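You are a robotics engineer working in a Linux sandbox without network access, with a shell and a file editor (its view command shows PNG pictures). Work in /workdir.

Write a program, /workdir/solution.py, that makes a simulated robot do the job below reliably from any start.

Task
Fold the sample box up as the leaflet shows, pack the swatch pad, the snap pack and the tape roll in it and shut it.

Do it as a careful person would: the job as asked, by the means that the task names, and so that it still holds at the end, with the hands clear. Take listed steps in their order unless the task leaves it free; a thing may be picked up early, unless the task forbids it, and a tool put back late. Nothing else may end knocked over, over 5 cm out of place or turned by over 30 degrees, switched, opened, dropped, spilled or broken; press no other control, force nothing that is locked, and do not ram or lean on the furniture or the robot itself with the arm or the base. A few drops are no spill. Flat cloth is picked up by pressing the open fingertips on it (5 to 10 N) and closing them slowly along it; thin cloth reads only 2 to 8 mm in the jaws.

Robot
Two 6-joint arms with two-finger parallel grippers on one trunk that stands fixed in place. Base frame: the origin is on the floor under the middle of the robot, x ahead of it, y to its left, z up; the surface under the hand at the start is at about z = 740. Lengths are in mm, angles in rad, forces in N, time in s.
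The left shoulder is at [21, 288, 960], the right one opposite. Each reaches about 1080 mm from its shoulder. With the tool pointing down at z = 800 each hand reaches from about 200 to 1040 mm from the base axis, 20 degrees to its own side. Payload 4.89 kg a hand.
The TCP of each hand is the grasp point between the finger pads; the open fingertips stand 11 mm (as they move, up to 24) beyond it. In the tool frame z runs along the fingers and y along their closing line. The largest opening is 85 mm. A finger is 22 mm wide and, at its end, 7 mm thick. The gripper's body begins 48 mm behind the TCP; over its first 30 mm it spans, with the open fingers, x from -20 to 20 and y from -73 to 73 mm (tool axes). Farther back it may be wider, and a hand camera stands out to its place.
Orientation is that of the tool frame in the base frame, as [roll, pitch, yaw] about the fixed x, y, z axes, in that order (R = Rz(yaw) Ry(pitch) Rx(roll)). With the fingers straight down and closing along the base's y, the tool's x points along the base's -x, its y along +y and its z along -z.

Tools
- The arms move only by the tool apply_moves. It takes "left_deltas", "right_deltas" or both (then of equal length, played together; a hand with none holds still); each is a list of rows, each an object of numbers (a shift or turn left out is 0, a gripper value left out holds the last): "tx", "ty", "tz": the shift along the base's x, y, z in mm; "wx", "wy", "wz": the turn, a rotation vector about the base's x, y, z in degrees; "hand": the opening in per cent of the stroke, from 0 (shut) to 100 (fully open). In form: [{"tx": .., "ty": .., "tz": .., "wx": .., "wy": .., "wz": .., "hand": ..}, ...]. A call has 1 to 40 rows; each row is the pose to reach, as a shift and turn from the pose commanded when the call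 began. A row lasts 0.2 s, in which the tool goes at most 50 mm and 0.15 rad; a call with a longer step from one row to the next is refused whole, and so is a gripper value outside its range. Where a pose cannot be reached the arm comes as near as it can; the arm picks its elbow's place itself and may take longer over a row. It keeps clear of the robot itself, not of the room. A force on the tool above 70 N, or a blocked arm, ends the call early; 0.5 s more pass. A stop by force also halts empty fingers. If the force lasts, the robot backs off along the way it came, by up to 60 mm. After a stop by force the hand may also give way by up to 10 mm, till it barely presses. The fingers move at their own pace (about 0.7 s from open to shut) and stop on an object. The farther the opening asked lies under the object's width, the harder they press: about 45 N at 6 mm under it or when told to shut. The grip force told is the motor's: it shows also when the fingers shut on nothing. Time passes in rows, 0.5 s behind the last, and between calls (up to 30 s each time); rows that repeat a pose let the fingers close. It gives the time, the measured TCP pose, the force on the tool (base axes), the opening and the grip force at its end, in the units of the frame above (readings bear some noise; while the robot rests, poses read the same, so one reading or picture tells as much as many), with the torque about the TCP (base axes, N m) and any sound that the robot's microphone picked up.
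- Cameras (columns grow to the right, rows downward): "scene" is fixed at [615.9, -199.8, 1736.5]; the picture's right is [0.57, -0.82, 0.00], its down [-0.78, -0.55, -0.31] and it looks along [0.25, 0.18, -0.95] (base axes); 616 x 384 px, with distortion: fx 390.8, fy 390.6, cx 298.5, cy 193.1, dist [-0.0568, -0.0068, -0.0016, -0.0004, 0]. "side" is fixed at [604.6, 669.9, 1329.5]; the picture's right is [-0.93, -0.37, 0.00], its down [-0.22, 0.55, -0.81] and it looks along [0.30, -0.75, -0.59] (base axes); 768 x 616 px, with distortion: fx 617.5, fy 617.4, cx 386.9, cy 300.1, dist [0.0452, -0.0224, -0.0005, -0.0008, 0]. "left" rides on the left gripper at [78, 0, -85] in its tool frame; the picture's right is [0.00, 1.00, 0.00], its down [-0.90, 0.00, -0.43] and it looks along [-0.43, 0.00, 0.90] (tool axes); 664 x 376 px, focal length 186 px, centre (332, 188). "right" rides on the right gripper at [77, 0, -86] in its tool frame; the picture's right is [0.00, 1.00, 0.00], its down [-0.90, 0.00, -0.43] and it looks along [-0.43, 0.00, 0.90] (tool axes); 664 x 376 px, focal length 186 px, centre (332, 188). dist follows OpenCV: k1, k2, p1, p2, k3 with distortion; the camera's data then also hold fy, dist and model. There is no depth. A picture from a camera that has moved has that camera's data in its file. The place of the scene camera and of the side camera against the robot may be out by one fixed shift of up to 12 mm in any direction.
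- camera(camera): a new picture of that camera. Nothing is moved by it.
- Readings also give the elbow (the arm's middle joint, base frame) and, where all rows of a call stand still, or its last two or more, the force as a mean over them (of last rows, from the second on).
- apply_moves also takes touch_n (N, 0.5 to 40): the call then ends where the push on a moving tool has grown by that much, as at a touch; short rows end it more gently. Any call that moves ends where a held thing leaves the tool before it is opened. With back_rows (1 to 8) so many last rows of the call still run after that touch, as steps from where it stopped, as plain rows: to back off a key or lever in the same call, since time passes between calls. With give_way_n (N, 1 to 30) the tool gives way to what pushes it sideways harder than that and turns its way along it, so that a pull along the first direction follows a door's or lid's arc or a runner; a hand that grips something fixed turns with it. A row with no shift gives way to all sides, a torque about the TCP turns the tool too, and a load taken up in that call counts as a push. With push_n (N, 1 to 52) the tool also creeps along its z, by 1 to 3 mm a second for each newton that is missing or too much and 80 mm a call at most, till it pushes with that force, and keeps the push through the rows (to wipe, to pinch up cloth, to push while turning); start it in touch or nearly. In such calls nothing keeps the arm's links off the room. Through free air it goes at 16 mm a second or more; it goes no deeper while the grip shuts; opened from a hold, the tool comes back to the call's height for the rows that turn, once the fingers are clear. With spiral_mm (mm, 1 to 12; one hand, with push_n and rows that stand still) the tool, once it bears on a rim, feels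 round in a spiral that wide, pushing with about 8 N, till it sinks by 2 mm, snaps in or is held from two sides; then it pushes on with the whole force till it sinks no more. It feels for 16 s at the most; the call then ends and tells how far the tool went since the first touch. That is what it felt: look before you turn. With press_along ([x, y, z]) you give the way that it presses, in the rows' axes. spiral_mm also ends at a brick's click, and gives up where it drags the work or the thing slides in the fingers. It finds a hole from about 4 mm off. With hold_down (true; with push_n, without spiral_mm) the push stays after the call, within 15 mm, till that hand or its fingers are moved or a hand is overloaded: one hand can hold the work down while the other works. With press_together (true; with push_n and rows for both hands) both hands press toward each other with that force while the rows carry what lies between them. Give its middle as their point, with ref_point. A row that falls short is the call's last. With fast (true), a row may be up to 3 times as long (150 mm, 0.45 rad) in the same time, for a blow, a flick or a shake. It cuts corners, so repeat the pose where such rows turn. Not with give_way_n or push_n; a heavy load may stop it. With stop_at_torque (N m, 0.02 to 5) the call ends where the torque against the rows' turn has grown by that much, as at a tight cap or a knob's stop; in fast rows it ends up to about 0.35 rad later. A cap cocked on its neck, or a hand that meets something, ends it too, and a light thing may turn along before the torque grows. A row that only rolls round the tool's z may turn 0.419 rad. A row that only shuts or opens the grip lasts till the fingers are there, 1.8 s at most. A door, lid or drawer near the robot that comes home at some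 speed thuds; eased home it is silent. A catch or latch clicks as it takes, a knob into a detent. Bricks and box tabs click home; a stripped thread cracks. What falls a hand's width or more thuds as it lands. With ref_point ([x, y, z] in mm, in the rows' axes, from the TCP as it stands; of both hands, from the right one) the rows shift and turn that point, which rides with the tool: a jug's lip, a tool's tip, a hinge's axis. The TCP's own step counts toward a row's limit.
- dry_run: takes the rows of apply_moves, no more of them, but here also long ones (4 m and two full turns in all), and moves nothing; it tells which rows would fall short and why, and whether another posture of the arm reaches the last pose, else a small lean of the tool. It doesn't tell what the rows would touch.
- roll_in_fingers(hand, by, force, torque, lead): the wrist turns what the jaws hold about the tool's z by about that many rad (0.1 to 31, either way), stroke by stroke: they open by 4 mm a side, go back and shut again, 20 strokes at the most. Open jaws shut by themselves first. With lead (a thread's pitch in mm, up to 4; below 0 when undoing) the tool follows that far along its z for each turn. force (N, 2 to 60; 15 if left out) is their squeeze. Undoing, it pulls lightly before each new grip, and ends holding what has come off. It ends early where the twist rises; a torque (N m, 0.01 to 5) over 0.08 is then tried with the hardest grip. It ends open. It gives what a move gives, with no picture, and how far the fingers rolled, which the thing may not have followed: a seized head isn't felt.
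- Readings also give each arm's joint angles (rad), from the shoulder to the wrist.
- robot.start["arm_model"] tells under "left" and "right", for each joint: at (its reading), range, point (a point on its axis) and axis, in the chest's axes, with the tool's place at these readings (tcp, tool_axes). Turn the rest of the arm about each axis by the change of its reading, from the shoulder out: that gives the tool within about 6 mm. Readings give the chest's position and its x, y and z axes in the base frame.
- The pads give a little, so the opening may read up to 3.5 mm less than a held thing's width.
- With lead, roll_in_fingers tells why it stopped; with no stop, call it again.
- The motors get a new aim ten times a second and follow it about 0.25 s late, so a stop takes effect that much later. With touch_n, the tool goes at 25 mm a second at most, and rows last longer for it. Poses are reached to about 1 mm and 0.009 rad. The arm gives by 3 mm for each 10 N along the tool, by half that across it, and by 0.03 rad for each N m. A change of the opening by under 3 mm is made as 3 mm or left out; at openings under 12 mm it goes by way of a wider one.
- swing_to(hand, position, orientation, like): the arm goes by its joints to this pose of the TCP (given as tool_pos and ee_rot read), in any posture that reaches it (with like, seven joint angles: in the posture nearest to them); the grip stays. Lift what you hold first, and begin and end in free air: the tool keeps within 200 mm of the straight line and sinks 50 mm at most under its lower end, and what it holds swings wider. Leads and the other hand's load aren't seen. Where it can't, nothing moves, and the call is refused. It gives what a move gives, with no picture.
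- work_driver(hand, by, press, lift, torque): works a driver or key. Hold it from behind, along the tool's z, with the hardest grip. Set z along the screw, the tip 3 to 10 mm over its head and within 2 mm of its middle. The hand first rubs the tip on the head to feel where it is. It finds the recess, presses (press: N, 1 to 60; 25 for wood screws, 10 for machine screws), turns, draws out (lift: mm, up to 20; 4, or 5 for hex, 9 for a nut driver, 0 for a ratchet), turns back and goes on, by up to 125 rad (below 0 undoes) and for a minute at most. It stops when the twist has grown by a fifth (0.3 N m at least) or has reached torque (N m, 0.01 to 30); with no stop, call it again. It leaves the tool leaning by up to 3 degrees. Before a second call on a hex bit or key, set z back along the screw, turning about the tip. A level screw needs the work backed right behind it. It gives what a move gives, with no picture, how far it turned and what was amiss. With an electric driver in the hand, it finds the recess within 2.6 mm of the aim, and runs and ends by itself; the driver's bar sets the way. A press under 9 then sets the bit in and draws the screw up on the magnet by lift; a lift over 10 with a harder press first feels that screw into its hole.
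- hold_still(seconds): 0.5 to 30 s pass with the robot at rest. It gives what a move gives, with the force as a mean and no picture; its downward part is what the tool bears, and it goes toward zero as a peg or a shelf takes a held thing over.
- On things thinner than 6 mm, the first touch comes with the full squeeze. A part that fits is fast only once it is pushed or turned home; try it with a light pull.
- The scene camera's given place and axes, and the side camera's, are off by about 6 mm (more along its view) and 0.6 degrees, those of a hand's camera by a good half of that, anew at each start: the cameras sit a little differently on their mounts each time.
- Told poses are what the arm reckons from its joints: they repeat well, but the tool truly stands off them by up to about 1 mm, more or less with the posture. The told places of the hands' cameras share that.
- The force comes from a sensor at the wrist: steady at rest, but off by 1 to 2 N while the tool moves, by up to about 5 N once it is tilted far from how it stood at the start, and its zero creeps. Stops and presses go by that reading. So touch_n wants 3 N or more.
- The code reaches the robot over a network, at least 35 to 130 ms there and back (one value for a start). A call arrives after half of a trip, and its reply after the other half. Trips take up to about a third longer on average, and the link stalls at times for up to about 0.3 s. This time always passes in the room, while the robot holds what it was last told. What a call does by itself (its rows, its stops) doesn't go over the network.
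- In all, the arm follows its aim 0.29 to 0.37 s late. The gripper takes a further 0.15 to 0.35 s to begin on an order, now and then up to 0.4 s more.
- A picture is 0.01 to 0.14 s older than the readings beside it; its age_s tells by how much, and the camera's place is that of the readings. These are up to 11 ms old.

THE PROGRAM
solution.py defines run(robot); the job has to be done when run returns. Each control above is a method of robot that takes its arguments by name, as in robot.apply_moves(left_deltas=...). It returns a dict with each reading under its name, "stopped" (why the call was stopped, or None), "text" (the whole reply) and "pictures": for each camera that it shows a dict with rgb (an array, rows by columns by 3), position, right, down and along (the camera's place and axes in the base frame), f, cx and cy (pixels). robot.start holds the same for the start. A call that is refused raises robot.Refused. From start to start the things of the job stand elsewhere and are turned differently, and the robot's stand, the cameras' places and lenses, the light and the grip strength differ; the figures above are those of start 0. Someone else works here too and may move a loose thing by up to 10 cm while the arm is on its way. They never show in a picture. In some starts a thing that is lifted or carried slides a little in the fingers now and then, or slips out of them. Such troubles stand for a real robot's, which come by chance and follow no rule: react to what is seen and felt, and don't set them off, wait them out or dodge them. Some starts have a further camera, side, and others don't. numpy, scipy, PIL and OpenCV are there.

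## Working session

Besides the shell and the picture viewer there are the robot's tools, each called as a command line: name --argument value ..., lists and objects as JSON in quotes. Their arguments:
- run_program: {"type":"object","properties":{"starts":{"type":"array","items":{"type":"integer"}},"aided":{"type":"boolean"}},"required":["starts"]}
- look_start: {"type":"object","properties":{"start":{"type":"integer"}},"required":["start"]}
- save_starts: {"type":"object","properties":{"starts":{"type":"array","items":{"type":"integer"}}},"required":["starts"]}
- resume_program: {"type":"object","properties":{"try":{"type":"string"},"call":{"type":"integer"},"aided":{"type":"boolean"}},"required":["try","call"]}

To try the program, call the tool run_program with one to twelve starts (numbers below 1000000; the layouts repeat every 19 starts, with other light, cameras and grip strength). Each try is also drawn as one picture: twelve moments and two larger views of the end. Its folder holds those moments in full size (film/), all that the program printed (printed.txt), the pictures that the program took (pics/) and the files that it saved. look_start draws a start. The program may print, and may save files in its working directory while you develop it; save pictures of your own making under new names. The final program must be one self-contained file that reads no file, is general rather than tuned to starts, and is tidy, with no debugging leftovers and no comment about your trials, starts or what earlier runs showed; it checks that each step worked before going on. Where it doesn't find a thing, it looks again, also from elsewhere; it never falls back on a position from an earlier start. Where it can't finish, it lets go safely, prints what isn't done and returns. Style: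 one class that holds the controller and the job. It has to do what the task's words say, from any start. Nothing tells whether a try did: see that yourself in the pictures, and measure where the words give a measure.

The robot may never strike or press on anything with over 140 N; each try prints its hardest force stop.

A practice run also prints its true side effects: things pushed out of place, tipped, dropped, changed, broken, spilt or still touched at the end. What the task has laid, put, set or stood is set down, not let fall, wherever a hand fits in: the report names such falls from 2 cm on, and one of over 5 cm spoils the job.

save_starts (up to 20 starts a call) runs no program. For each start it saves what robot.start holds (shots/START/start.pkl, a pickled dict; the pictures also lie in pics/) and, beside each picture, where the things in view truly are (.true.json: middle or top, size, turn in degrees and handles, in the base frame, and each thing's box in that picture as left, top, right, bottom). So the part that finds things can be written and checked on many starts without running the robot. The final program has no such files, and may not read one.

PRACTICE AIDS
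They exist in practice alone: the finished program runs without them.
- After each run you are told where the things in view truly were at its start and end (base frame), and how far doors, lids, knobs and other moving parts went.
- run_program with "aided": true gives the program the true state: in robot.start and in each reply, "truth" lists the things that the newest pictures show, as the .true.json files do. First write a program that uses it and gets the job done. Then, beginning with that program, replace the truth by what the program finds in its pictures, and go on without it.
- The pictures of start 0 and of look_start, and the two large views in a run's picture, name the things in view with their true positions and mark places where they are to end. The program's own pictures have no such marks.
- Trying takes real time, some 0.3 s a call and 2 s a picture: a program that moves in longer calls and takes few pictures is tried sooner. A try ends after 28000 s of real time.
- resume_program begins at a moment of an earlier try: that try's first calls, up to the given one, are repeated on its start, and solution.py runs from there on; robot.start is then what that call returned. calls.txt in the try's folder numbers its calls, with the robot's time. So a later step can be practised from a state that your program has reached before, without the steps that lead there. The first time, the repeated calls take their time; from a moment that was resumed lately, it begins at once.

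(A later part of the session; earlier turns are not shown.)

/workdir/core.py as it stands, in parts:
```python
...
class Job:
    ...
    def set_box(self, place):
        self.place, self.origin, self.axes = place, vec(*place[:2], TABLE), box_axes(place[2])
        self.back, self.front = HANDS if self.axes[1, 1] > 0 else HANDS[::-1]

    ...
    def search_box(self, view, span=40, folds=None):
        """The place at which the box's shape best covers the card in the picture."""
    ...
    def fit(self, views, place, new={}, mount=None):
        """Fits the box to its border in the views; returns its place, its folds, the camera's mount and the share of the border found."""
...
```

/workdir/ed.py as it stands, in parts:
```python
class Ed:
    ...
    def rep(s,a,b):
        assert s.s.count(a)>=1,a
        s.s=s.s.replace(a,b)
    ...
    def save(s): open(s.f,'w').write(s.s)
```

```bash
cd /workdir && sed -n 740,1100p core.py
```

```text
            self.play({hand: at(length + 8, -4)}, step=1.5, touch_n=4)
            floor = self.tip(hand)[2]
            if not self.feel(hand, at(length - 8, floor + 1.0)):
                return
            edge = np.clip((self.tip(hand) - crease) @ out - 11.5, length - 2, length + 3)
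            path = [at(edge, floor - 2)] * 2 + [at(edge - 5, floor - 2)] * 4 + [lifted(a) for a in range(0, 11, 2)]
            for stage in [path] + [lifted(a) for a in np.arange(12, 21, 1.2)]:
                self.play({hand: stage}, step=8)
            self.play({hand: [lifted(a) for a in np.linspace(22, upto, int(upto / 5))]}, step=8, rest=2)
            push = self.force(hand) @ out
            self.play({hand: at(length + clear, length)}, step=15, rest=2)
            if push - self.force(hand) @ out > 1.2 + press / 2:
                return
            self.play({hand: at(length + clear, 6)}, step=15)
        raise RuntimeError('a panel does not come off the table')

    def sweep(self, hand, crease, out, length, upto, camera, radius, dwell=0.5):
        """Gets under a peeled panel, pushes it over and holds it there while the crease sets."""
        half = 11 if abs(camera @ out) > 0.5 else 7
        def at(r, h):
            return self.pose(crease + out * (r + half) + Z * h, camera)
        self.play({hand: [at(length + 16, length), at(length + 8, 4)]}, step=20)
        path = [at(length * cos(a), np.clip(length * sin(a) - 12, 4, radius)) for a in (25, 35, 45, 55, 65, 75, 90)]
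        path += [at(radius * cos(a) + 1.5 * sin(a), 1.5 + radius * sin(a) - 1.5 * cos(a)) for a in np.linspace(90, upto, 8)[1:]]
        self.play({hand: path}, step=6, rest=1)
        self.call('hold_still', seconds=dwell)
        push = self.force(hand)
        self.play({hand: [at(-5, 40), at(length, 40)]}, step=20, rest=2)
        if np.linalg.norm(push - self.force(hand)) < 2:
            raise RuntimeError('a panel slipped off the fingers')

    def fold_side(self, sx):
        self.stand_by(self.front)
        self.pin(self.back, -sx * 45, 0, -sx * X)
        crease = vec(sx * 86.5, -8, 0)
        self.peel(self.front, crease, sx * X, 50, -X, 55)
        self.sweep(self.front, crease, sx * X, 50, 146, -Y, radius=36, dwell=12)
        self.stand_by(self.front)
        self.lift_off(self.back)
        self.locate(self.front, new={('side', sx): 82})

    def fold_ear(self, hand, sx, upto, tilt):
        """Sweeps the ear round, touching it low down so that the side keeps its lean."""
        sy = self.own(hand)[1]
        def at(a):
            radius, lean, height = (np.interp(a, [70, 125], v) for v in ([44, 38], [tilt, 0], [9, 20]))
            inward = radius * sin(a) - 1.5 * cos(a) - 7 * np.clip(3 * cos(a), -1, 1)
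            ahead = radius * cos(a) + 1.5 * sin(a) + 11 * np.clip(3 * sin(a), -1, 1)
            return self.pose(vec(sx * (86.5 - inward), sy * (78.2 + ahead), height), self.own(hand), lean, sx * X)
        self.travel(hand, at(-30), gap=0)
        self.play({hand: [at(a) for a in np.linspace(-30, upto, 16)]}, step=10)
        self.call('hold_still', seconds=10)
        self.play({hand: [at(a) for a in np.linspace(upto, 75, 6)]}, step=15)

    def pin_base(self):
        """Pins the base for the work at the front, unless it is still held."""
        if self.force(self.back)[2] < 20:
            self.stand_by(self.front)
            self.pin(self.back, 0, 55, Y)

    def fold_front_ears(self):
        hand = self.front
        self.pin_base()
        for sx in (1, -1):
            self.fold_ear(hand, sx, 150, 16)
            def at(x):
                return self.pose(vec(sx * x, -40, 35), -Y)
            self.travel(hand, at(132))
            self.play({hand: [at(96.7), at(96.7), at(96.7), at(122)]}, step=10)
            self.stand_by(hand)
            self.locate(hand, new={('ear', sx, -1): 86})

    def bend_inner_wall(self):
        hand = self.front
        self.pin_base()
        self.peel(hand, vec(0, -134, 0), -Y, 52.5, -Y, 68, press=0.7)
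        self.sweep(hand, vec(0, -134, 0), -Y, 52.5, 125, -Y, radius=28)
        self.stand_by(hand)
        self.locate(hand, new={'wall top': 54})

    def raise_front(self):
        hand = self.front
        self.pin_base()
        self.peel(hand, vec(0, -81.5, 0), -Y, 52.6, -Y, 72, clear=35)
        self.stand_by(hand)
        self.locate(hand, new={'front wall': 34})

    def roll_front(self):
        """One finger stands the front wall up while the other rolls the inner wall over the ears."""
        hand = self.front
        def at(y, z, lean, gap):
            return self.pose(vec(0, y + gap / 2 * cos(lean), z + gap / 2 * sin(lean)), -X, lean, -Y, gap)
        self.pin_base()
        self.travel(hand, at(-190, 20, 50, 85), gap=85, height=110)
        self.play({hand: at(-135, 13, 50, 85)}, step=10)
        self.play({hand: [at(y, z, 50, 85) for y, z in ((-116, 17), (-101, 32), (-90, 37), (-83, 38))]}, step=6)
        for z, lean, gap in ((38, 50, 70), (38, 50, 55), (38, 50, 40), (38, 15, 40), (38, 15, 32), (38, 0, 32)):
            self.play({hand: at(-83, z, lean, gap)}, gaps={hand: gap}, step=3, turn=0.07)
        for _ in range(5):
            self.play({hand: at(-83, 7, 0, 32)}, gaps={hand: 32}, step=3)
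            self.play({hand: at(-82, 7, 0, 10)}, gaps={hand: 0}, step=2.5, rest=4)
            self.call('hold_still', seconds=4)
            if self.now[hand + '_finger_gap'] < 12:
                break
        self.play({}, gaps={hand: 30})
        self.play({hand: at(-83, 66, 0, 10)}, step=15)
        self.play({}, gaps={hand: 0})
        self.play({hand: at(-83, 45, 0, 10)}, step=2, touch_n=5)
        self.press(hand, 30)
        self.lift_off(hand)
        if self.clicks < 2:
            raise RuntimeError('the tabs have not clicked home')
        self.lift_off(self.back)
        self.stand_by(hand)
        self.locate(hand, new=dict.fromkeys([*self.folds, 'inner wall'], 89.5))

    def fold_back_ears(self):
        self.stand_by(self.back)
        self.pin_wall()
        self.locate(self.back, leeway=12)
        for sx in (1, -1):
            self.fold_ear(self.back, sx, 155, 5)
            self.stand_by(self.back)
            self.locate(self.back, new={('ear', sx, 1): 96})
        self.lift_off(self.front)

    def fold_wing(self, sx):
        self.stand_by(self.back, 400)
        self.pin(self.front, -sx * 45, 205, -sx * X)
        crease = vec(sx * 82, 224, 0)
        self.peel(self.back, crease, sx * X, 40, -X, 55)
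        self.sweep(self.back, crease, sx * X, 40, 160, Y, radius=28, dwell=10)
        self.stand_by(self.back, 400)
        self.lift_off(self.front)
        self.locate(self.back, new={('wing', sx): 90})

    def fold_flap(self):
        self.stand_by(self.back, 400)
        self.pin(self.front, 0, 205, -Y)
        crease = vec(0, 285.7, 0)
        self.peel(self.back, crease, Y, 41.8, Y, 55)
        self.sweep(self.back, crease, Y, 41.8, 110, Y, radius=30)
        self.stand_by(self.back, 400)
        self.lift_off(self.front)
        self.locate(self.back, new={'flap': 55})

    def raise_back(self):
        """Takes the lid by a wing and swings it up about the back wall's crease."""
        hand = self.back
        def at(a, away=0):
            tip = vec(-82, 81.5, 1.5) + Rot.from_rotvec(X * np.radians(a)).apply(vec(0, 118 + away * sin(54), 16 + away * cos(54)))
            return self.pose(tip, -Y, 54 - a, Y)
        self.stand_by(self.front)
        self.stand_by(hand, 300)
        self.pin_wall()
        self.locate(hand, leeway=12)
        self.travel(hand, at(0), gap=30)
        self.play({}, gaps={hand: 0}, rest=2)
        if not 1 < self.now[hand + '_finger_gap'] < 6:
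            raise RuntimeError('the wing is not between the fingers')
        self.play({hand: [at(a) for a in np.linspace(0, 90, 19)]}, step=15)
        self.call('hold_still', seconds=10)
        self.play({hand: [at(a) for a in np.linspace(90, 45, 10)]}, step=15)
        self.play({}, gaps={hand: 30}, rest=2)
        self.play({hand: at(45, 90)}, step=20)
        self.lift_off(self.front)
        self.stand_by(hand, 400)
        self.stand_by(self.front)
        self.locate(self.front, new={'back wall': 41})

    # Packing

    def inside(self, point):
        return 'inner wall' in self.folds and np.all(np.abs(self.local(point)[:2]) < 80)

    def slide(self, hand, name, shift):
        """Slides a thing under a fingertip; the hand leans as far as its reach demands."""
        spot, angle = self.things[name]
        home = self.home(hand, spot)
        def at(share, h):
            tip = self.local(spot) + shift * share + 7 * (sin(lean) * Z - cos(lean) * home * (lean > 0)) + Z * h
            return self.pose(tip, np.cross(home, Z) if lean else home, lean, home)
        for shift, lean in [(shift * share, lean) for share in (1, 0.5) for lean in range(0, 41, 4)]:
            if self.inside(spot) or self.approachable(hand, [at(0, 40), at(0, 0), at(1, 0)]):
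                break
        else:
            raise RuntimeError('the %s is out of reach' % name)
        self.travel(hand, at(0, 40), gap=0, height=60)
        self.feel(hand, at(0, -10), step=3)
        depth = self.aim[hand][0][2] - at(0, 0)[0][2] - 2.5
        self.play({hand: [at(0, depth), at(0, depth), at(1, depth), at(1, depth), at(1, 50)]}, step=8)
        self.things[name] = (spot + self.axes @ shift, angle)

    def take(self, hand, name):
        """Grips the thing by its long sides, after sliding it if it lies too far off, too close to the box or on its edge."""
        length, width, _ = THINGS[name]
        misses = 0
        for again in range(8):
            hand = self.find(name) if again else hand
            spot, angle = self.things[name]
            home, (x, y, _) = self.home(hand, spot), self.local(spot)
            turns = angle + np.arange(0, 360, 180 if length > width else 30)
            cameras = sorted((self.axes.T @ vec(cos(a), sin(a), 0) for a in turns), key=lambda camera: -camera @ home)
            grips = [self.pose(vec(x, y, 8 if self.inside(spot) else 5), camera, gap=width) for camera in cameras]
            self.play({}, gaps={hand: width + 22})
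            grip = next((grip for grip in grips if self.approachable(hand, [grip])), None)
            if misses > 1:
                across, misses = self.axes.T @ vec(-sin(angle), cos(angle), 0), 0
                self.slide(hand, name, 30 * across * np.sign(across @ vec(x, y, 0)))
            elif grip:
                self.travel(hand, grip, height=60)
                self.play({}, gaps={hand: width - 6}, rest=2)
                if width - 4.5 < self.now[hand + '_finger_gap'] < width + 5:
                    self.carrier = hand
                    return
                self.play({}, gaps={hand: width + 22})
                misses += 1
            elif self.inside(spot):
                self.slide(hand, name, vec(-x, -y, 0) / 2)
            else:
                self.slide(hand, name, 70 * home if x > 170 or not -170 < y < 300 else -40 * Y if y < -85 else 40 * X)
        raise RuntimeError('the %s cannot be gripped' % name)

    def carry(self, name, spot, cameras, height):
        """Brings what is held above a spot, turning it as little as the given directions of the camera allow."""
        hand = self.carrier
        poses = [self.pose(vec(*spot, height), camera, gap=THINGS[name][1]) for camera in cameras]
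        self.travel_to_any(hand, sorted(poses, key=lambda pose: (pose[1] * self.aim[hand][1].inv()).magnitude()), height=height)
        self.things[name] = (self.origin + self.axes @ vec(*spot, 19), 0)

    def release(self):
        """Lowers what is carried till it touches, and lets go of it."""
        hand = self.carrier
        self.feel(hand, self.shifted(hand, Z * (2 - self.tip(hand)[2])), step=4)
        self.carrier = None
        self.play({}, gaps={hand: self.now[hand + '_finger_gap'] + 10}, rest=2)
        self.play({hand: self.shifted(hand, 70 * Z)}, step=15)

    def pack(self, name):
        length, width, slot = THINGS[name]
        for attempt in range(7):
            hand = self.find(name)
            spot, angle = self.things[name]
            miss = vec(*slot, 19) - self.local(spot)
            placed, askew = np.linalg.norm(miss) < 10, length > width and abs(cos(angle - self.place[2])) > 0.3
            if placed and not askew or self.inside(spot) and attempt > 4:
                return
            if self.inside(spot) and not placed:
                self.slide(hand, name, miss)
            else:
                self.take(hand, name)
                self.carry(name, (slot[0], 25), (Y, -Y), 68)
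                self.locate(self.carrier)
                self.carry(name, slot, (Y, -Y), 68)
                self.release()
        raise RuntimeError('the %s does not come to lie in the box' % name)

    def shut(self):
        back, front = self.back, self.front
        def upper(y, z, lean, gap):
            return self.pose(vec(0, y + gap / 2 * cos(lean), z - gap / 2 * sin(lean)), -X, lean, Y, gap)
        def behind(a):
            radius = np.interp(a, [40, 90], [185, 125])
            return upper(84.5 + radius * cos(a), radius * sin(a) - 6, np.interp(a, [65, 90], [73, 66]), 0)
        def astride(opening, radius=52):
            y, z = 81.5 - radius * cos(opening) + 1.5 * sin(opening), 52.6 + radius * sin(opening) + 1.5 * cos(opening)
            gap = np.hypot(83 - y, z - 30)
            self.play({back: upper(y, z, np.degrees(np.arctan2(z - 30, 83 - y)), gap)}, gaps={back: gap}, step=5, turn=0.06)
        def corner(y, z):
            return self.pose(vec(0, y - 11 * cos(15), z - 11 * sin(15)), -Y, 15, -Y)
        self.stand_by(front)
        self.stand_by(back, 400)
        self.locate(front)
        self.pin_wall()
        self.travel(back, upper(330, 85, 73, 0), gap=0)
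        self.play({back: [behind(a) for a in np.linspace(29, 90, 12)]}, step=15)
        for opening in (60, 48, 36):
            astride(opening)
        self.lift_off(front, 25)
        self.play({front: [self.shifted(front, -40 * Y), corner(-112, 80)]}, step=15)
        for extra in (0, 2, 4):
            astride(21)
            self.play({front: [corner(-112, 115), corner(-88, 100)]}, step=10)
            self.play({front: [corner(-61.5 - 33 * cos(a), 107.5 - 33 * sin(a)) for a in (30, 50, 70, 88)]}, step=5)
            self.play({front: corner(-66 + extra, 62)}, step=4)
            astride(12)
            astride(6)
            self.play({front: [corner(-90, 64), corner(-90, 115), corner(-35, 115)]}, step=10)
            if self.play({front: corner(-40, 59.5)}, step=4, touch_n=15) or self.tip(front)[2] < 66:
                break
            self.play({front: corner(-35, 125)})
        else:
            raise RuntimeError('the flap does not go in')
        self.play({back: self.shifted(back, vec(0, 60, 60))})
        self.stand_by(front)
        self.stand_by(back, 400)
        shut = {'back wall': 88, 'lid': 92, 'flap': 88, ('wing', 1): 90, ('wing', -1): 90}
        view = self.locate(front, new=shut)
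        lid = max(range(92, 50, -3), key=lambda a: agreement(view, self.place, {**self.folds, **shut, 'lid': a}) + 20 * a)
        if lid < 89:
            raise RuntimeError('the lid stands ajar')

    # The job

    def let_go(self):
        """Sets down what is carried and lifts both hands off the work."""
        for hand in HANDS:
            try:
                if hand == self.carrier:
                    self.release()
                elif 1.5 < self.now[hand + '_finger_gap'] < 25:
                    self.play({}, gaps={hand: 32}, rest=2)
                self.lift_off(hand, max(5, 130 - self.tip(hand)[2]))
            except (RuntimeError, self.robot.Refused) as reason:
                print('The %s hand cannot be lifted: %s.' % (hand, reason))

    def recover(self):
        """Finds the box again after a failed step, and brings it back to its berth while its lid lies flat."""
        if 'back wall' in self.folds:
            self.survey()
            self.stand_by(self.front)
            self.locate(self.front)
        else:
            self.make_room()
            self.square_up()

    def steps(self):
        return [('set the blank right', self.set_up),
                ('fold up the near side', self.fold_side, -1),
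                ('fold up the far side', self.fold_side, 1),
                ('fold in the front ears', self.fold_front_ears),
                ('bend the inner wall', self.bend_inner_wall),
                ('raise the front wall', self.raise_front),
                ('roll in the inner wall', self.roll_front),
                ('fold in the back ears', self.fold_back_ears),
                ('fold the far wing', self.fold_wing, 1),
                ('fold the near wing', self.fold_wing, -1),
                ('fold the flap', self.fold_flap),
                ('raise the back wall', self.raise_back),
                *[('pack the ' + name, self.pack, name) for name in THINGS],
                ('shut the lid', self.shut)]

    def run(self):
        steps, failures = self.steps(), 0
        while steps and failures < 5:
            title, step, *args = steps[0]
            try:
                if failures and step != self.set_up:
                    self.recover()
                step(*args)
                steps, failures = steps[1:], 0
            except (RuntimeError, self.robot.Refused) as reason:
                print('Could not %s: %s.' % (title, reason))
                failures += 1
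                self.let_go()
        print('Not done: %s.' % ', '.join(step[0] for step in steps) if steps else 'The box is folded, packed and shut.')


def run(robot):
    Job(robot).run()
```

```bash
cd /workdir && cat drop_dev.py dev.py full_dev.py ed.py L; cat ov.py
```

```text
import sys; sys.path.insert(0,'/workdir')
from dev import *
DROPS={'swatch pad':[(80,0,0),(-10,10,50)],'snap pack':[(-15,-10,30)],'tape roll':[(30,-80,0)]}
class D(Dev):
    def carry(s,name,spot,c,h):
        if DROPS[name] and h>50:
            x,y,a=DROPS[name].pop(0); c=vec(sin(a),cos(a),0)
            super().carry(name,(x,y),(c,-c),h); hand=s.carrier; s.carrier=None
            s.play({},gaps={hand:THINGS[name][1]+14},rest=5); s.pic(hand); t=s.truth().get(name)
            say('DROP',s.n,name,t and (s.local(vec(*t['centre'])),t['yaw'],t['tilt']))
            raise RuntimeError('drop')
        super().carry(name,spot,c,h)
    def angles(s): say({n[:2]:(s.local(vec(*t['centre'])).round().tolist(),round((t['yaw']-s.place[2])%180),t['tilt']) for n,t in s.truth().items() if n in THINGS})
def run(robot):
    d=D(robot,18); d.quiet=True; d.allow=9; d.restore('060_start18',12); d.run()
import numpy as np, pickle
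from core import *
np.set_printoptions(precision=1, suppress=True, linewidth=200)
SH={'sample box '+k:v for k,v in {'left side':'Ls','right side':'Rs','left front ear':'Lfe','right front ear':'Rfe','front wall':'FW','wall top':'WT','inner wall':'IW','left back ear':'Lbe','right back ear':'Rbe','back wall':'BW','lid':'Lid','left lid wing':'Lw','right lid wing':'Rw','lid flap':'Flap'}.items()}
PIV={'Ls':(-86.5,0),'Rs':(86.5,0),'FW':(0,-81.5),'BW':(0,81.5)}
def say(*a): open('log.txt','a').write(' '.join(map(str,a))+'\n')
class Stop(Exception): pass
class Dev(Job):
    def __init__(s, robot, shot=0):
        class P:
            start={**pickle.load(open(f'/workdir/shots/{shot}/start.pkl','rb')),'pictures':{'scene':0},**{k:v for k,v in robot.start.items() if k!='pictures' or 'arm_model' in robot.start}}
            def __getattr__(p,k): return getattr(robot,k)
        super().__init__(P()); s.reply=robot.start; s.n=0; s.last={}; s.ang={}; s.quiet=False
    def truth(s): return {SH.get(t['name'],t['name']):t for t in s.reply.get('truth',[])}
    def true_pose(s):
        T=s.truth(); b=T['sample box']; A=[(0,0)]; B=[b['centre'][:2]]
        pv=dict(PIV)
        if 'BW' in T and abs(T['BW']['now'])<2:
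            pv['Lid']=(0,132.6)
            if 'Lid' in T and abs(T['Lid']['now'])<2: pv.update(Flap=(0,285.7),Lw=(-82,209.3),Rw=(82,209.3))
        if 'FW' in T and abs(T['FW']['now'])<2: pv['WT']=(0,-132.6)
        for k,v in pv.items():
            if k in T: A.append(v); B.append(T[k]['pivot'][:2])
        A=np.array(A)@[1,1j]; B=np.array(B)@[1,1j]
        q=np.sum((B-B.mean())*np.conj(A-A.mean()))+3000*np.exp(1j*np.radians(b['yaw'])); q/=abs(q); o=B.mean()-q*A.mean()
        return o.real,o.imag,np.degrees(np.angle(q))
    def frame(s): s.set_box(vec(*s.true_pose()))
    def call(s,name,**args):
        o=s.reply=super().call(name,**args); s.n+=1
        t=f'{s.n:3d} '+(name[:4]+args.get('camera','') if name!='apply_moves' else '')
        if hasattr(s,'axes'):
            for h in HANDS:
                if h+'_deltas' in args or np.linalg.norm(o.get(h+'_wrist_force',0))>4:
                    t+=f" {h[0] if h+'_deltas' not in args else h[0].upper()}{s.tip(h).round(1) if getattr(s,'fine',0) else s.tip(h).round().astype(int)}F{s.force(h).round().astype(int)}"+(f"g{o[h+'_finger_gap']:.0f}"+(f"/{o[h+'_grip_force']:.0f}N" if o[h+'_grip_force']>3 else '') if o[h+'_finger_gap']>1 else '')
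            T=s.truth()
            if 'sample box' in T:
                x,y,a=s.true_pose(); e=s.axes.T@(vec(x,y,TABLE)-s.origin); da=(a-np.degrees(np.arctan2(-s.axes[0,1],s.axes[1,1]))+180)%360-180
                if max(abs(e[0]),abs(e[1]),abs(da)*2)>1.5: t+=f' box({e[0]:.0f},{e[1]:.0f},{da:.1f})'
                if T['sample box']['tilt']: t+=f" tilt{T['sample box']['tilt']}"
            for k,x in T.items():
                if 'now' in x:
                    s.ang[k]=x['now']
                    if abs(x['now']-s.last.get(k,0))>1.5: t+=f" {k}={x['now']:.0f}"; s.last[k]=x['now']
        if getattr(s,'least',99)<15: t+=f' clear={s.least:.0f}'
        if o['stopped']: t+=' STOP '+('touch' if 'as much as was asked' in o['stopped'] else o['stopped'])
        for k in o:
            if k.startswith(('left_','right_','chest','text','stopped','time_s','truth','pictures','taken')) or 'allow a turn' in k: continue
            t+=f' [{k}: {o[k]}]'
        open('full.txt','a').write(' '.join(t.split()).replace('[ ','[')+'\n')
        if not s.quiet or '[' in t.split('F[')[-1].replace('[heard: click, click]','') or ' STOP s' in t and 'left the tool' not in t: say(' '.join(t.split()).replace('[ ','['))
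        return o
    def pic(s,c): return s.call('camera',camera=c)['pictures'][c]
    def angles(s): say('ANG',' '.join(f'{k}={v:.0f}' for k,v in s.ang.items() if abs(v)>1))
    def view(s,c):
        v=super().view(c); s.k=getattr(s,'k',0)+1
        s.tp=vec(*s.true_pose()) if 'sample box' in s.truth() else None
        pickle.dump(dict(cam=c,pic=v.picture,sph=np.vstack([s.body(h,s.joints(h)) for h in HANDS]),mount=s.mounts[c],place=s.place,folds=dict(s.folds),true=s.tp,ang=dict(s.ang),truth=s.truth()),open(f'view{s.k:02d}.pkl','wb'))
        return v
    def fit(s,views,place,*a,**k):
        r=super().fit(views,place,*a,**k)
        e=None if s.tp is None else (r[0]-s.tp+[0,0,180])%[1e9,1e9,360] if 0 else r[0]-s.tp
        if e is not None: e[2]=(e[2]+180)%360-180
        if r[3]<0.62 or (e is not None and np.abs(e*(1,1,3)).max()>(3.3 if views[0].size[0]==376 else 20)): say(f'{s.n} fit v{s.k} err',e if e is not None else r[0],f'share {r[3]:.2f}',r[2] if 'mount' in k else np.round(list(r[1].values())).astype(int))
        return r
    def find(s,name):
        k=getattr(s,'k',0); h=super().find(name); t=s.truth().get(name); f=s.things[name]
        if s.k-k>2: open('log.txt','a').write(f'(looks {name} v{k+1}-{s.k}) ')
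        if t and (np.abs(f[0][:2]-t['centre'][:2]).max()>(3.5 if s.folds else 7) or name!='tape roll' and abs((f[1]-t['yaw']+90)%180-90)>4): say(f'{s.n} v{s.k}',name,'at',t['centre'],'err',f[0][:2]-t['centre'][:2],round((f[1]-t['yaw']+90)%180-90))
        return h
    first=0
    KEEP=('mounts','folds','things','place','edge','clicks')
    def restore(s,run,i):
        import glob
        d=pickle.load(open(glob.glob(f'/workdir/runs/{run}*/state{i}.pkl')[0],'rb')); s.__dict__.update(d); s.reply=s.robot.start; s.set_box(s.place); s.first=i
    def steps(s):
        def wrap(i,title,f,a):
            def g():
                pickle.dump({k:getattr(s,k,None) for k in s.KEEP+('n',)},open(f'state{i}.pkl','wb')); n0=s.n; b=dict(s.ang); f0=dict(s.folds)
                try: f(*a)
                except Exception as e:
                    import traceback
                    say('!! step',i,'from',n0,'at',s.n,repr(e),[(x.name,x.lineno) for x in traceback.extract_tb(e.__traceback__)[1:]]); s.angles(); s.fails=getattr(s,'fails',0)+1
                    if s.fails>getattr(s,'allow',0): raise Stop()
                    raise
                open('log.txt','a').write(f'#{i}@{n0} '+','.join(f'{k}{v:.0f}' for k,v in s.ang.items() if abs(v-b.get(k,v if s.first==i else 0))>2.5 and not (i==6 and abs(v-89.5)<1.5))+''.join(f'~{v:.0f}' for k,v in s.folds.items() if k not in f0)+' ')
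            return g
        L=[(t,wrap(i,t,f,a)) for i,(t,f,*a) in enumerate(super().steps())]
        s.set_up=L[0][1]
        return L[getattr(s,'first',0):getattr(s,'upto',99)]
    def peel(s,*a,**k):
        n=s.n; super().peel(*a,**k)
        if s.n-n>25: open("log.txt","a").write(f"(peels {round((s.n-n-1)/16)}) ")
    def slide(s,hand,name,shift):
        super().slide(hand,name,shift); open('log.txt','a').write(f'(slide {name} {s.n}) ')
    def carry(s,name,spot,c,h):
        if h<50: open('log.txt','a').write(f'(park {name} {s.n} {s.things[name][0][:2].round()}->{(s.origin+s.axes@vec(*spot,0))[:2].round()}) ')
        super().carry(name,spot,c,h)
    def drag(s,g):
        open('log.txt','a').write('d'); super().drag(g)
    def run(s):
        try: super().run()
        except Stop: pass
        s.call('hold_still',seconds=20); s.call('camera',camera='scene'); say('end',s.n,s.now['time_s'])
        s.angles()
import sys; sys.path.insert(0,'/workdir')
from dev import *
def run(robot):
    d=Dev(robot); d.quiet=True; d.allow=3; d.run()
class Ed:
    def __init__(s,f='/workdir/core.py'): s.f=f; s.s=open(f).read()
    def rep(s,a,b):
        assert s.s.count(a)>=1,a
        s.s=s.s.replace(a,b)
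    def between(s,a,b,new):
        i=s.s.index(a); j=s.s.index(b,i) if b else len(s.s); s.s=s.s[:i]+new+s.s[j:]
    def save(s): open(s.f,'w').write(s.s)
#!/bin/bash
# L [n newest runs]
for r in $(ls -d /workdir/runs/* | sort | tail -${1:-1}); do echo "=== $(basename $r)"; cat $r/log.txt; grep -A12 Traceback $r/printed.txt | tail -4 | cut -c1-200; done
import sys,glob,pickle
from mock import *
# ov.py run n,n,n [cols] [scale]
ims=[]
for n in sys.argv[2].split(','):
    d=pickle.load(open(glob.glob(f'runs/{sys.argv[1]}*/view{int(n):02d}.pkl')[0],'rb'))
    v=View(d['pic'],d['mount'],d['sph']); im=d['pic']['rgb'].copy()
    for m,c in ((v.card,(0,255,0)),(v.silhouette(d['place'],d['folds']),(0,0,255)),(v.free,(255,0,0))):
        cv2.drawContours(im,cv2.findContours((m>.5).astype(np.uint8),cv2.RETR_LIST,cv2.CHAIN_APPROX_NONE)[0],-1,c,1)
    im=cv2.resize(im,(664,376)); cv2.putText(im,n+d['cam'],(5,20),0,.6,(255,255,0),2); ims.append(im)
c=min(len(ims),int(sys.argv[3]) if len(sys.argv)>3 else 2)
while len(ims)%c: ims.append(0*ims[0])
cv2.imwrite('v/a.png',np.vstack([np.hstack(ims[i:i+c]) for i in range(0,len(ims),c)])[...,::-1])
```

```bash
cd /workdir && python3 - <<'E'
from ed import Ed
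e=Ed()
e.rep("""            fits.append(self.fit([view], self.search_box(view, folds=folds)[1], new))
""","""            guesses = [self.search_box(view, folds=folds)[1]] + [self.place + 18 * way for way in (X, -X, Y, -Y)]
            fits += [self.fit([view], guess, new) for guess in guesses]
""")
e.rep("""                self.set_box(self.fit([view], place, mount=np.zeros(7))[0])
""","""                place = self.fit([view], place, mount=np.zeros(7))[0]
                if not self.folds or np.linalg.norm((place - self.place) * (1, 1, 2)) > 30:
                    self.set_box(place)
""")
e.save()
E
cat mock.py | head -60; cat runs/061*/log.txt; ls runs/061*
```

```text
import numpy as np, pickle, core
from core import *
np.set_printoptions(precision=1, suppress=True, linewidth=200)
class Mock:
    class Refused(Exception): pass
    def __init__(s,n=0):
        s.start=pickle.load(open(f'/workdir/shots/{n}/start.pkl','rb')); s.now={k:v for k,v in s.start.items() if k not in('pictures','arm_model')}
        s.arms={h:make_arm(s.start['arm_model'][h],np.array(s.start['chest position'])) for h in HANDS}; s.t=0; s.calls=0
    def apply_moves(s,**a):
        o=dict(s.now); s.calls+=1
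        for h in HANDS:
            if h+'_deltas' not in a: continue
            p0=np.array(o[h+'_tool_pos']); r0=Rot.from_euler('xyz',o[h+'_ee_rot']); q7=np.array(o[h+'_joint angles']); q=q7[JOINTS]
            for r in a[h+'_deltas']:
                p=p0+[r['tx'],r['ty'],r['tz']]; R=Rot.from_rotvec([r['wx'],r['wy'],r['wz']],degrees=True)*r0
                q=inverse(s.arms[h],(p,R),q)
                if 'hand' in r: o[h+'_finger_gap']=r['hand']*.85
            q7[JOINTS]=q; o[h+'_joint angles']=q7; o[h+'_tool_pos']=p; o[h+'_ee_rot']=R.as_euler('xyz'); n=len(a[h+'_deltas'])
        s.t+=n*.2+.6; s.now=o; return o
class View:
    def __init__(s,*a): s.__dict__.update(make_view(*a).__dict__)
    project,plan,silhouette,agreement,match,thing=project,ground_plan,silhouette,agreement,match_rim,spot_thing
(looks swatch pad v1-3) DROP 475 swatch pad (array([71.2,  0.7, 27. ]), 91.0, 90)
!! step 12 from 454 at 475 RuntimeError('drop') [('pack', 991), ('carry', 11)]
{'sw': ([71.0, 1.0, 27.0], 89, 90), 'sn': ([287.0, -214.0, 9.0], 118, 0), 'ta': ([157.0, -297.0, 10.0], 24, 0)}
483 fit v4 err [-23.7   3.4  -0.1] share 0.47 [-0.1 -0.1  0.4  0.   0.   0.   0. ]
486 fit v5 err [-17.5  -0.2   0.2] share 0.40 [91 91 89 89 89 90 90 96 96 93 94 58 36]
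486 fit v5 err [ 21.2 -57.4  19.6] share 0.06 [91 91 89 89 89 90 90 96 96 93 94 58 36]
493 fit v6 err [-18.4   3.9  -0.1] share 0.49 [-0.1 -0.2  0.5  0.   0.  -0.   0. ]
496 fit v7 err [-17.4   0.    0.1] share 0.41 [91 91 89 89 89 90 90 96 96 93 94 58 36]
496 fit v7 err [ 18.9 -55.7  18.6] share 0.06 [91 90 89 89 89 90 90 96 96 93 94 58 36]
503 fit v8 err [-24.3   3.7  -0. ] share 0.48 [-0.1 -0.1  0.   0.1  0.   0.   0. ]
506 fit v9 err [-18.3  -0.1   0.1] share 0.40 [91 91 89 89 89 90 90 96 96 93 94 58 36]
506 fit v9 err [ 25.2 -66.6  25.2] share 0.06 [91 91 89 89 89 90 90 96 96 93 94 58 36]
513 fit v10 err [-20.7   3.4  -0.1] share 0.51 [-0.1 -0.2  0.3  0.   0.  -0.   0. ]
516 fit v11 err [-17.8   0.1   0.2] share 0.40 [91 91 89 89 89 90 90 96 96 93 94 58 36]
516 fit v11 err [ 22.1 -58.2  21.4] share 0.04 [91 90 89 89 89 90 90 96 96 93 94 58 36]
end 520 1058.2
{'sw': ([91.0, -2.0, 27.0], 90, 90), 'sn': ([308.0, -216.0, 9.0], 119, 0), 'ta': ([179.0, -299.0, 10.0], 25, 0)}
calls.txt
film
film.png
full.txt
log.txt
pics
printed.txt
solution.py
state12.pkl
view01.pkl
view02.pkl
view03.pkl
view04.pkl
view05.pkl
view06.pkl
view07.pkl
view08.pkl
view09.pkl
view10.pkl
view11.pkl
```

resume_program --try "060_start18" --call 430 --aided true

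```text
start 18: the program ran to its end; ended at 1282 s after 186 calls; force stops 0; side effects: swatch pad was let fall 3 cm into its place; snap pack was let fall 4 cm into its place; picture: runs/062_start18/film.png
truly, at the start (base frame, mm): sample box middle [738.0, -57.0, 741.0], turned 1.0 degrees; swatch pad middle [846.0, 361.0, 749.0], turned 60.0 degrees; sample box inside top [738.0, -56.0, 743.0], turned 1.0 degrees; snap pack middle [933.0, -284.0, 749.0], turned -60.0 degrees; tape roll middle [806.0, -370.0, 750.0], turned 26.0 degrees; sample box left lid wing middle [633.0, 154.0, 741.0], turned to 0.0 degrees (shut 90.0, open 0.0); sample box lid flap middle [734.0, 249.0, 741.0], turned to 0.0 degrees (shut 90.0, open 0.0); sample box lid middle [735.0, 152.0, 741.0], turned to 0.0 degrees (shut 90.0, open 0.0); sample box left front ear middle [627.0, -166.0, 741.0], turned to -0.0 degrees (shut 90.0, open 0.0); sample box left back ear middle [624.0, 48.0, 741.0], turned to 0.0 degrees (shut 90.0, open 0.0); sample box inner wall middle [740.0, -222.0, 741.0], turned to -0.0 degrees (shut 90.0, open 0.0); sample box wall top middle [739.0, -193.0, 741.0], turned to -0.0 degrees (shut 90.0, open 0.0); sample box front wall middle [739.0, -165.0, 741.0], turned to -0.0 degrees (shut 90.0, open 0.0); sample box right lid wing middle [837.0, 157.0, 741.0], turned to 0.0 degrees (shut 90.0, open 0.0); sample box back wall middle [736.0, 50.0, 741.0], turned to -0.0 degrees (shut 90.0, open 0.0); sample box left side middle [626.0, -59.0, 741.0], turned to 0.0 degrees (shut 90.0, open 0.0)
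truly, at the end (base frame, mm): sample box middle [537.0, -103.0, 741.0], turned 2.0 degrees; swatch pad middle [606.0, -99.0, 767.0], turned 92.0 degrees; sample box inside top [536.0, -101.0, 743.0], turned 2.0 degrees; snap pack middle [655.0, -92.0, 762.0], turned -92.0 degrees; tape roll middle [806.0, -370.0, 750.0], turned 26.0 degrees; sample box lid flap middle [527.0, 147.0, 878.0], turned to 55.0 degrees (shut 90.0, open 0.0); sample box wall top middle [540.0, -181.0, 793.0], turned to 90.3 degrees (shut 90.0, open 0.0); sample box front wall middle [540.0, -185.0, 767.0], turned to 89.4 degrees (shut 90.0, open 0.0); sample box inner wall middle [539.0, -178.0, 767.0], turned to 88.9 degrees (shut 90.0, open 0.0); sample box left side middle [450.0, -106.0, 767.0], turned to 89.3 degrees (shut 90.0, open 0.0); sample box left lid wing middle [448.0, 72.0, 832.0], turned to 89.6 degrees (shut 90.0, open 0.0); sample box lid middle [530.0, 84.0, 814.0], turned to -0.8 degrees (shut 90.0, open 0.0); sample box right lid wing middle [611.0, 78.0, 832.0], turned to 91.8 degrees (shut 90.0, open 0.0); sample box right side middle [623.0, -100.0, 767.0], turned to 89.4 degrees (shut 90.0, open 0.0); sample box left back ear middle [475.0, -30.0, 767.0], turned to 96.6 degrees (shut 90.0, open 0.0)
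truly, parts that move: sample box left lid wing turns from 90 (shut) to 0 (open) degrees: 0 at the start, 0 to 89.6 on the way, 89.6 at the end; sample box lid flap turns from 90 (shut) to 0 (open) degrees: 0 at the start, 0 to 55 on the way, 55 at the end; sample box lid turns from 90 (shut) to 0 (open) degrees: 0 at the start, -0.8 to 0 on the way, -0.8 at the end; sample box left front ear turns from 90 (shut) to 0 (open) degrees: -0 at the start, -0 to 89.6 on the way, 89.6 at the end; sample box left back ear turns from 90 (shut) to 0 (open) degrees: 0 at the start, 0 to 96.6 on the way, 96.6 at the end; sample box inner wall turns from 90 (shut) to 0 (open) degrees: -0 at the start, -0 to 88.9 on the way, 88.9 at the end; sample box wall top turns from 90 (shut) to 0 (open) degrees: -0 at the start, -0 to 90.3 on the way, 90.3 at the end; sample box front wall turns from 90 (shut) to 0 (open) degrees: -0 at the start, -0 to 89.4 on the way, 89.4 at the end
Could not pack the swatch pad: drop.
Could not pack the snap pack: drop.
Could not pack the snap pack: the box is not to be seen.
Could not pack the snap pack: the box is not to be seen.
Could not pack the snap pack: the box is not to be seen.
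Could not pack the snap pack: the box is not to be seen.
Not done: pack the snap pack, pack the tape roll, shut the lid.
```

```bash
cd /workdir && ./L 1; cat FL; sed -n 20,190p runs/062*/full.txt | cut -c1-110 | awk 'NR<130'
```

```text
=== 062_start18
(looks swatch pad v1-3) DROP 475 swatch pad (array([70.2,  0.7, 27. ]), 91.0, 90)
!! step 12 from 454 at 475 RuntimeError('drop') [('pack', 994), ('carry', 11)]
{'sw': ([70.0, 1.0, 27.0], 89, 90), 'sn': ([287.0, -214.0, 9.0], 118, 0), 'ta': ([157.0, -297.0, 10.0], 24, 0)}
483 fit v4 err [-35.7   3.6  -0. ] share 0.45 [-0.1 -0.1  0.4 -0.   0.  -0.   0. ]
486 fit v5 err [-18.6  -0.4   0.3] share 0.38 [92 91 89 89 89 90 90 96 96 93 94 58 36]
486 fit v5 err [ 29.3 -64.   25.4] share 0.03 [91 90 89 89 89 90 90 96 96 93 94 58 36]
486 fit v5 err [-58.7  -1.2   0.1] share 0.33 [91 91 89 89 89 90 90 96 96 93 94 58 36]
486 fit v5 err [-20.1  22.    1. ] share 0.09 [91 90 89 89 89 90 90 96 96 93 94 58 36]
486 fit v5 err [-19.1  -0.4   0.3] share 0.39 [92 91 89 89 89 90 90 96 96 93 94 58 36]
489 v6 swatch pad at [711.0, -75.0, 767.0] err [6. 1.] -1
(slide swatch pad 494) (looks swatch pad v7-10) 510 v10 swatch pad at [607.0, -92.0, 767.0] err [ 4.  12.1] -3
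(slide swatch pad 515) 519 v11 swatch pad at [606.0, -99.0, 767.0] err [ 7. -1.] -2
#12@486  DROP 531 snap pack (array([ 13.2, -14.7,  22. ]), -92.0, 90)
!! step 13 from 519 at 531 RuntimeError('drop') [('pack', 994), ('carry', 11)]
{'sw': ([-36.0, -20.0, 27.0], 91, 90), 'sn': ([13.0, -15.0, 22.0], 87, 90), 'ta': ([157.0, -296.0, 10.0], 25, 0)}
end 640 1281.9
{'sw': ([-36.0, -20.0, 27.0], 91, 90), 'sn': ([13.0, -15.0, 22.0], 87, 90), 'ta': ([157.0, -296.0, 10.0], 25, 0)}
#!/bin/bash
# FL from to [run]
r=$(ls -dt /workdir/runs/*${3}* | head -1); sed 's/ [lr]\[[^]]*\]F\[[^]]*\]//' $r/full.txt | sed -n "$1,$2p" | cut -c1-170
474 L[79 0 72]F[0 0 0]g62
475 cameleft
476 L[79 0 130]F[1 0 0]g62
477 R[-249 -316 194]F[0 0 0]g85
478 L[80 0 155]F[1 1 0]g62
479 L[-228 483 181]F[0 0 0]g62
480 L[84 175 208]F[0 1 0]g85
481 hold
482 cameleft
483 L[-228 484 188]F[1 -1 0]g85
484 R[25 -200 143]F[1 1 0]g85 box(35,-4,-0.0)
485 hold box(35,-4,-0.0)
486 cameright box(35,-4,-0.0)
487 R[119 20 107]F[1 0 0]g85
488 hold
489 cameright
490 R[75 1 60]F[1 1 0]
491 R[75 2 59]F[1 0 1]
492 R[75 2 52]F[0 0 1] STOP touch
493 R[75 2 52]F[0 1 2] STOP touch
494 R[-31 -12 69]F[1 0 0] box(-104,-16,1.2)
495 R[-31 -12 75]F[0 1 0] box(-104,-16,1.2)
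496 R[8 10 107]F[0 0 0]g85 box(-104,-16,1.2)
497 hold box(-104,-16,1.2)
498 cameright box(-104,-16,1.2)
499 R[-249 -316 189]F[1 1 0]g85 box(-104,-16,1.2)
500 L[84 175 209]F[1 0 0]g85 box(-104,-16,1.2)
501 hold box(-104,-16,1.2)
502 cameleft box(-104,-16,1.2)
503 L[-229 483 188]F[1 0 0]g85 box(-104,-16,1.2)
504 R[79 -25 209]F[0 1 0]g85 box(-104,-16,1.2)
505 hold box(-104,-16,1.2)
506 cameright box(-104,-16,1.2)
507 R[-249 -318 189]F[1 1 0]g85 box(-104,-16,1.2)
508 R[28 -38 107]F[0 0 0]g85 box(-104,-16,1.2)
509 hold box(-104,-16,1.2)
510 cameright box(-104,-16,1.2)
511 R[-30 -3 61]F[1 1 1] box(-104,-16,1.2)
512 R[-30 -3 59]F[1 1 0] box(-104,-16,1.2)
513 R[-30 -3 52]F[0 1 2] box(-104,-16,1.2) STOP touch
514 R[-30 -3 52]F[1 1 2] box(-104,-16,1.2) STOP touch
515 R[-32 -11 68]F[1 1 0] box(-105,-23,0.8)
516 R[-32 -12 74]F[0 1 0] box(-105,-23,0.8)
517 R[8 11 107]F[0 1 0]g85 box(-105,-23,0.8)
518 hold box(-105,-23,0.8)
519 cameright box(-105,-23,0.8)
520 R[288 -209 106]F[0 1 0]g85 box(-105,-23,0.6)
521 hold box(-105,-23,0.6)
522 cameright box(-105,-23,0.6)
523 R[287 -209 100]F[0 1 0]g66 box(-105,-23,0.6)
524 R[286 -212 67]F[1 1 1]g66 box(-105,-23,0.6)
525 R[285 -212 9]F[0 0 1]g66 box(-105,-23,0.6)
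526 R[285 -212 5]F[0 1 1]g44/13N box(-105,-23,0.6)
527 R[285 -212 69]F[0 1 0]g43/13N box(-105,-23,0.6)
528 R[-16 -10 70]F[1 0 0]g43/13N box(-105,-23,0.8)
529 R[-15 -10 67]F[1 1 0]g43/13N box(-105,-23,0.8)
530 R[-15 -10 70]F[1 0 0]g58 box(-105,-23,0.8)
531 cameright box(-105,-23,0.8)
532 L[-229 483 194]F[1 0 0]g85 box(-105,-23,0.8)
533 R[-16 -10 130]F[0 1 0]g58 box(-105,-23,0.8)
534 R[-249 -316 180]F[1 1 0]g58 box(-105,-23,0.7)
535 L[82 175 209]F[0 0 0]g85 box(-105,-23,0.8)
536 hold box(-105,-23,0.8)
537 cameleft box(-105,-23,0.8)
538 L[-230 483 189]F[1 -1 1]g85 box(-105,-23,0.7)
539 R[78 -24 208]F[0 0 0]g85 box(-105,-23,0.8)
540 hold box(-105,-23,0.8)
541 cameright box(-105,-23,0.8)
542 R[-250 -316 189]F[0 1 0]g85 box(-105,-23,0.7)
543 L[119 424 208]F[0 -1 1]g85 box(-105,-23,0.7)
544 hold box(-105,-23,0.7)
545 cameleft box(-105,-23,0.7)
546 L[-230 483 188]F[1 1 1]g85 box(-105,-23,0.7)
547 R[102 -274 209]F[0 1 0]g85 box(-105,-23,0.7)
548 hold box(-105,-23,0.7)
549 cameright box(-105,-23,0.7)
550 R[-249 -316 188]F[1 1 0]g85 box(-105,-23,0.7)
551 L[74 626 208]F[0 0 1]g85 box(-105,-23,0.7)
552 hold box(-105,-23,0.7)
553 cameleft box(-105,-23,0.7)
554 L[-230 483 188]F[2 1 0]g85 box(-105,-23,0.7)
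555 R[47 -473 209]F[0 1 0]g85 box(-105,-23,0.7)
556 hold box(-105,-23,0.7)
557 cameright box(-105,-23,0.7)
558 R[-249 -316 189]F[1 0 0]g85 box(-105,-23,0.7)
559 L[-229 483 193]F[0 0 -1]g85 box(-105,-23,0.7)
560 R[-249 -316 194]F[0 1 0]g85 box(-105,-23,0.7)
561 L[83 176 209]F[1 -1 1]g85 box(-105,-23,0.8)
562 hold box(-105,-23,0.8)
563 cameleft box(-105,-23,0.8)
564 L[-230 483 189]F[1 0 0]g85 box(-105,-23,0.7)
565 R[77 -24 209]F[0 0 0]g85 box(-105,-23,0.8)
566 hold box(-105,-23,0.8)
567 cameright box(-105,-23,0.8)
568 R[-250 -316 189]F[1 1 0]g85 box(-105,-23,0.7)
569 L[119 425 209]F[0 0 0]g85 box(-105,-23,0.7)
570 hold box(-105,-23,0.7)
571 cameleft box(-105,-23,0.7)
572 L[-230 483 189]F[1 0 0]g85 box(-105,-23,0.7)
573 R[102 -275 209]F[0 0 0]g85 box(-105,-23,0.7)
574 hold box(-105,-23,0.7)
575 cameright box(-105,-23,0.7)
576 R[-250 -316 188]F[1 1 0]g85 box(-105,-23,0.7)
577 L[74 626 209]F[0 0 1]g85 box(-105,-23,0.7)
578 hold box(-105,-23,0.7)
579 cameleft box(-105,-23,0.7)
580 L[-230 484 189]F[1 0 0]g85 box(-105,-23,0.7)
581 R[46 -474 209]F[0 1 0]g85 box(-105,-23,0.7)
582 hold box(-105,-23,0.7)
583 cameright box(-105,-23,0.7)
584 R[-250 -316 189]F[1 0 0]g85 box(-105,-23,0.7)
585 L[-230 483 194]F[1 0 0]g85 box(-105,-23,0.7)
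586 R[-249 -317 194]F[0 1 0]g85 box(-105,-23,0.7)
587 L[83 176 209]F[0 0 0]g85 box(-105,-23,0.8)
588 hold box(-105,-23,0.8)
589 cameleft box(-105,-23,0.8)
590 L[-230 483 189]F[1 0 1]g85 box(-105,-23,0.7)
591 R[78 -24 209]F[0 0 0]g85 box(-105,-23,0.8)
592 hold box(-105,-23,0.8)
593 cameright box(-105,-23,0.8)
594 R[-249 -316 189]F[1 1 0]g85 box(-105,-23,0.7)
595 L[119 425 209]F[0 0 0]g85 box(-105,-23,0.7)
596 hold box(-105,-23,0.7)
597 cameleft box(-105,-23,0.7)
598 L[-230 484 189]F[1 0 0]g85 box(-105,-23,0.7)
599 R[102 -274 209]F[0 0 0]g85 box(-105,-23,0.7)
600 hold box(-105,-23,0.7)
601 cameright box(-105,-23,0.7)
602 R[-249 -316 189]F[1 0 0]g85 box(-105,-23,0.7)
```

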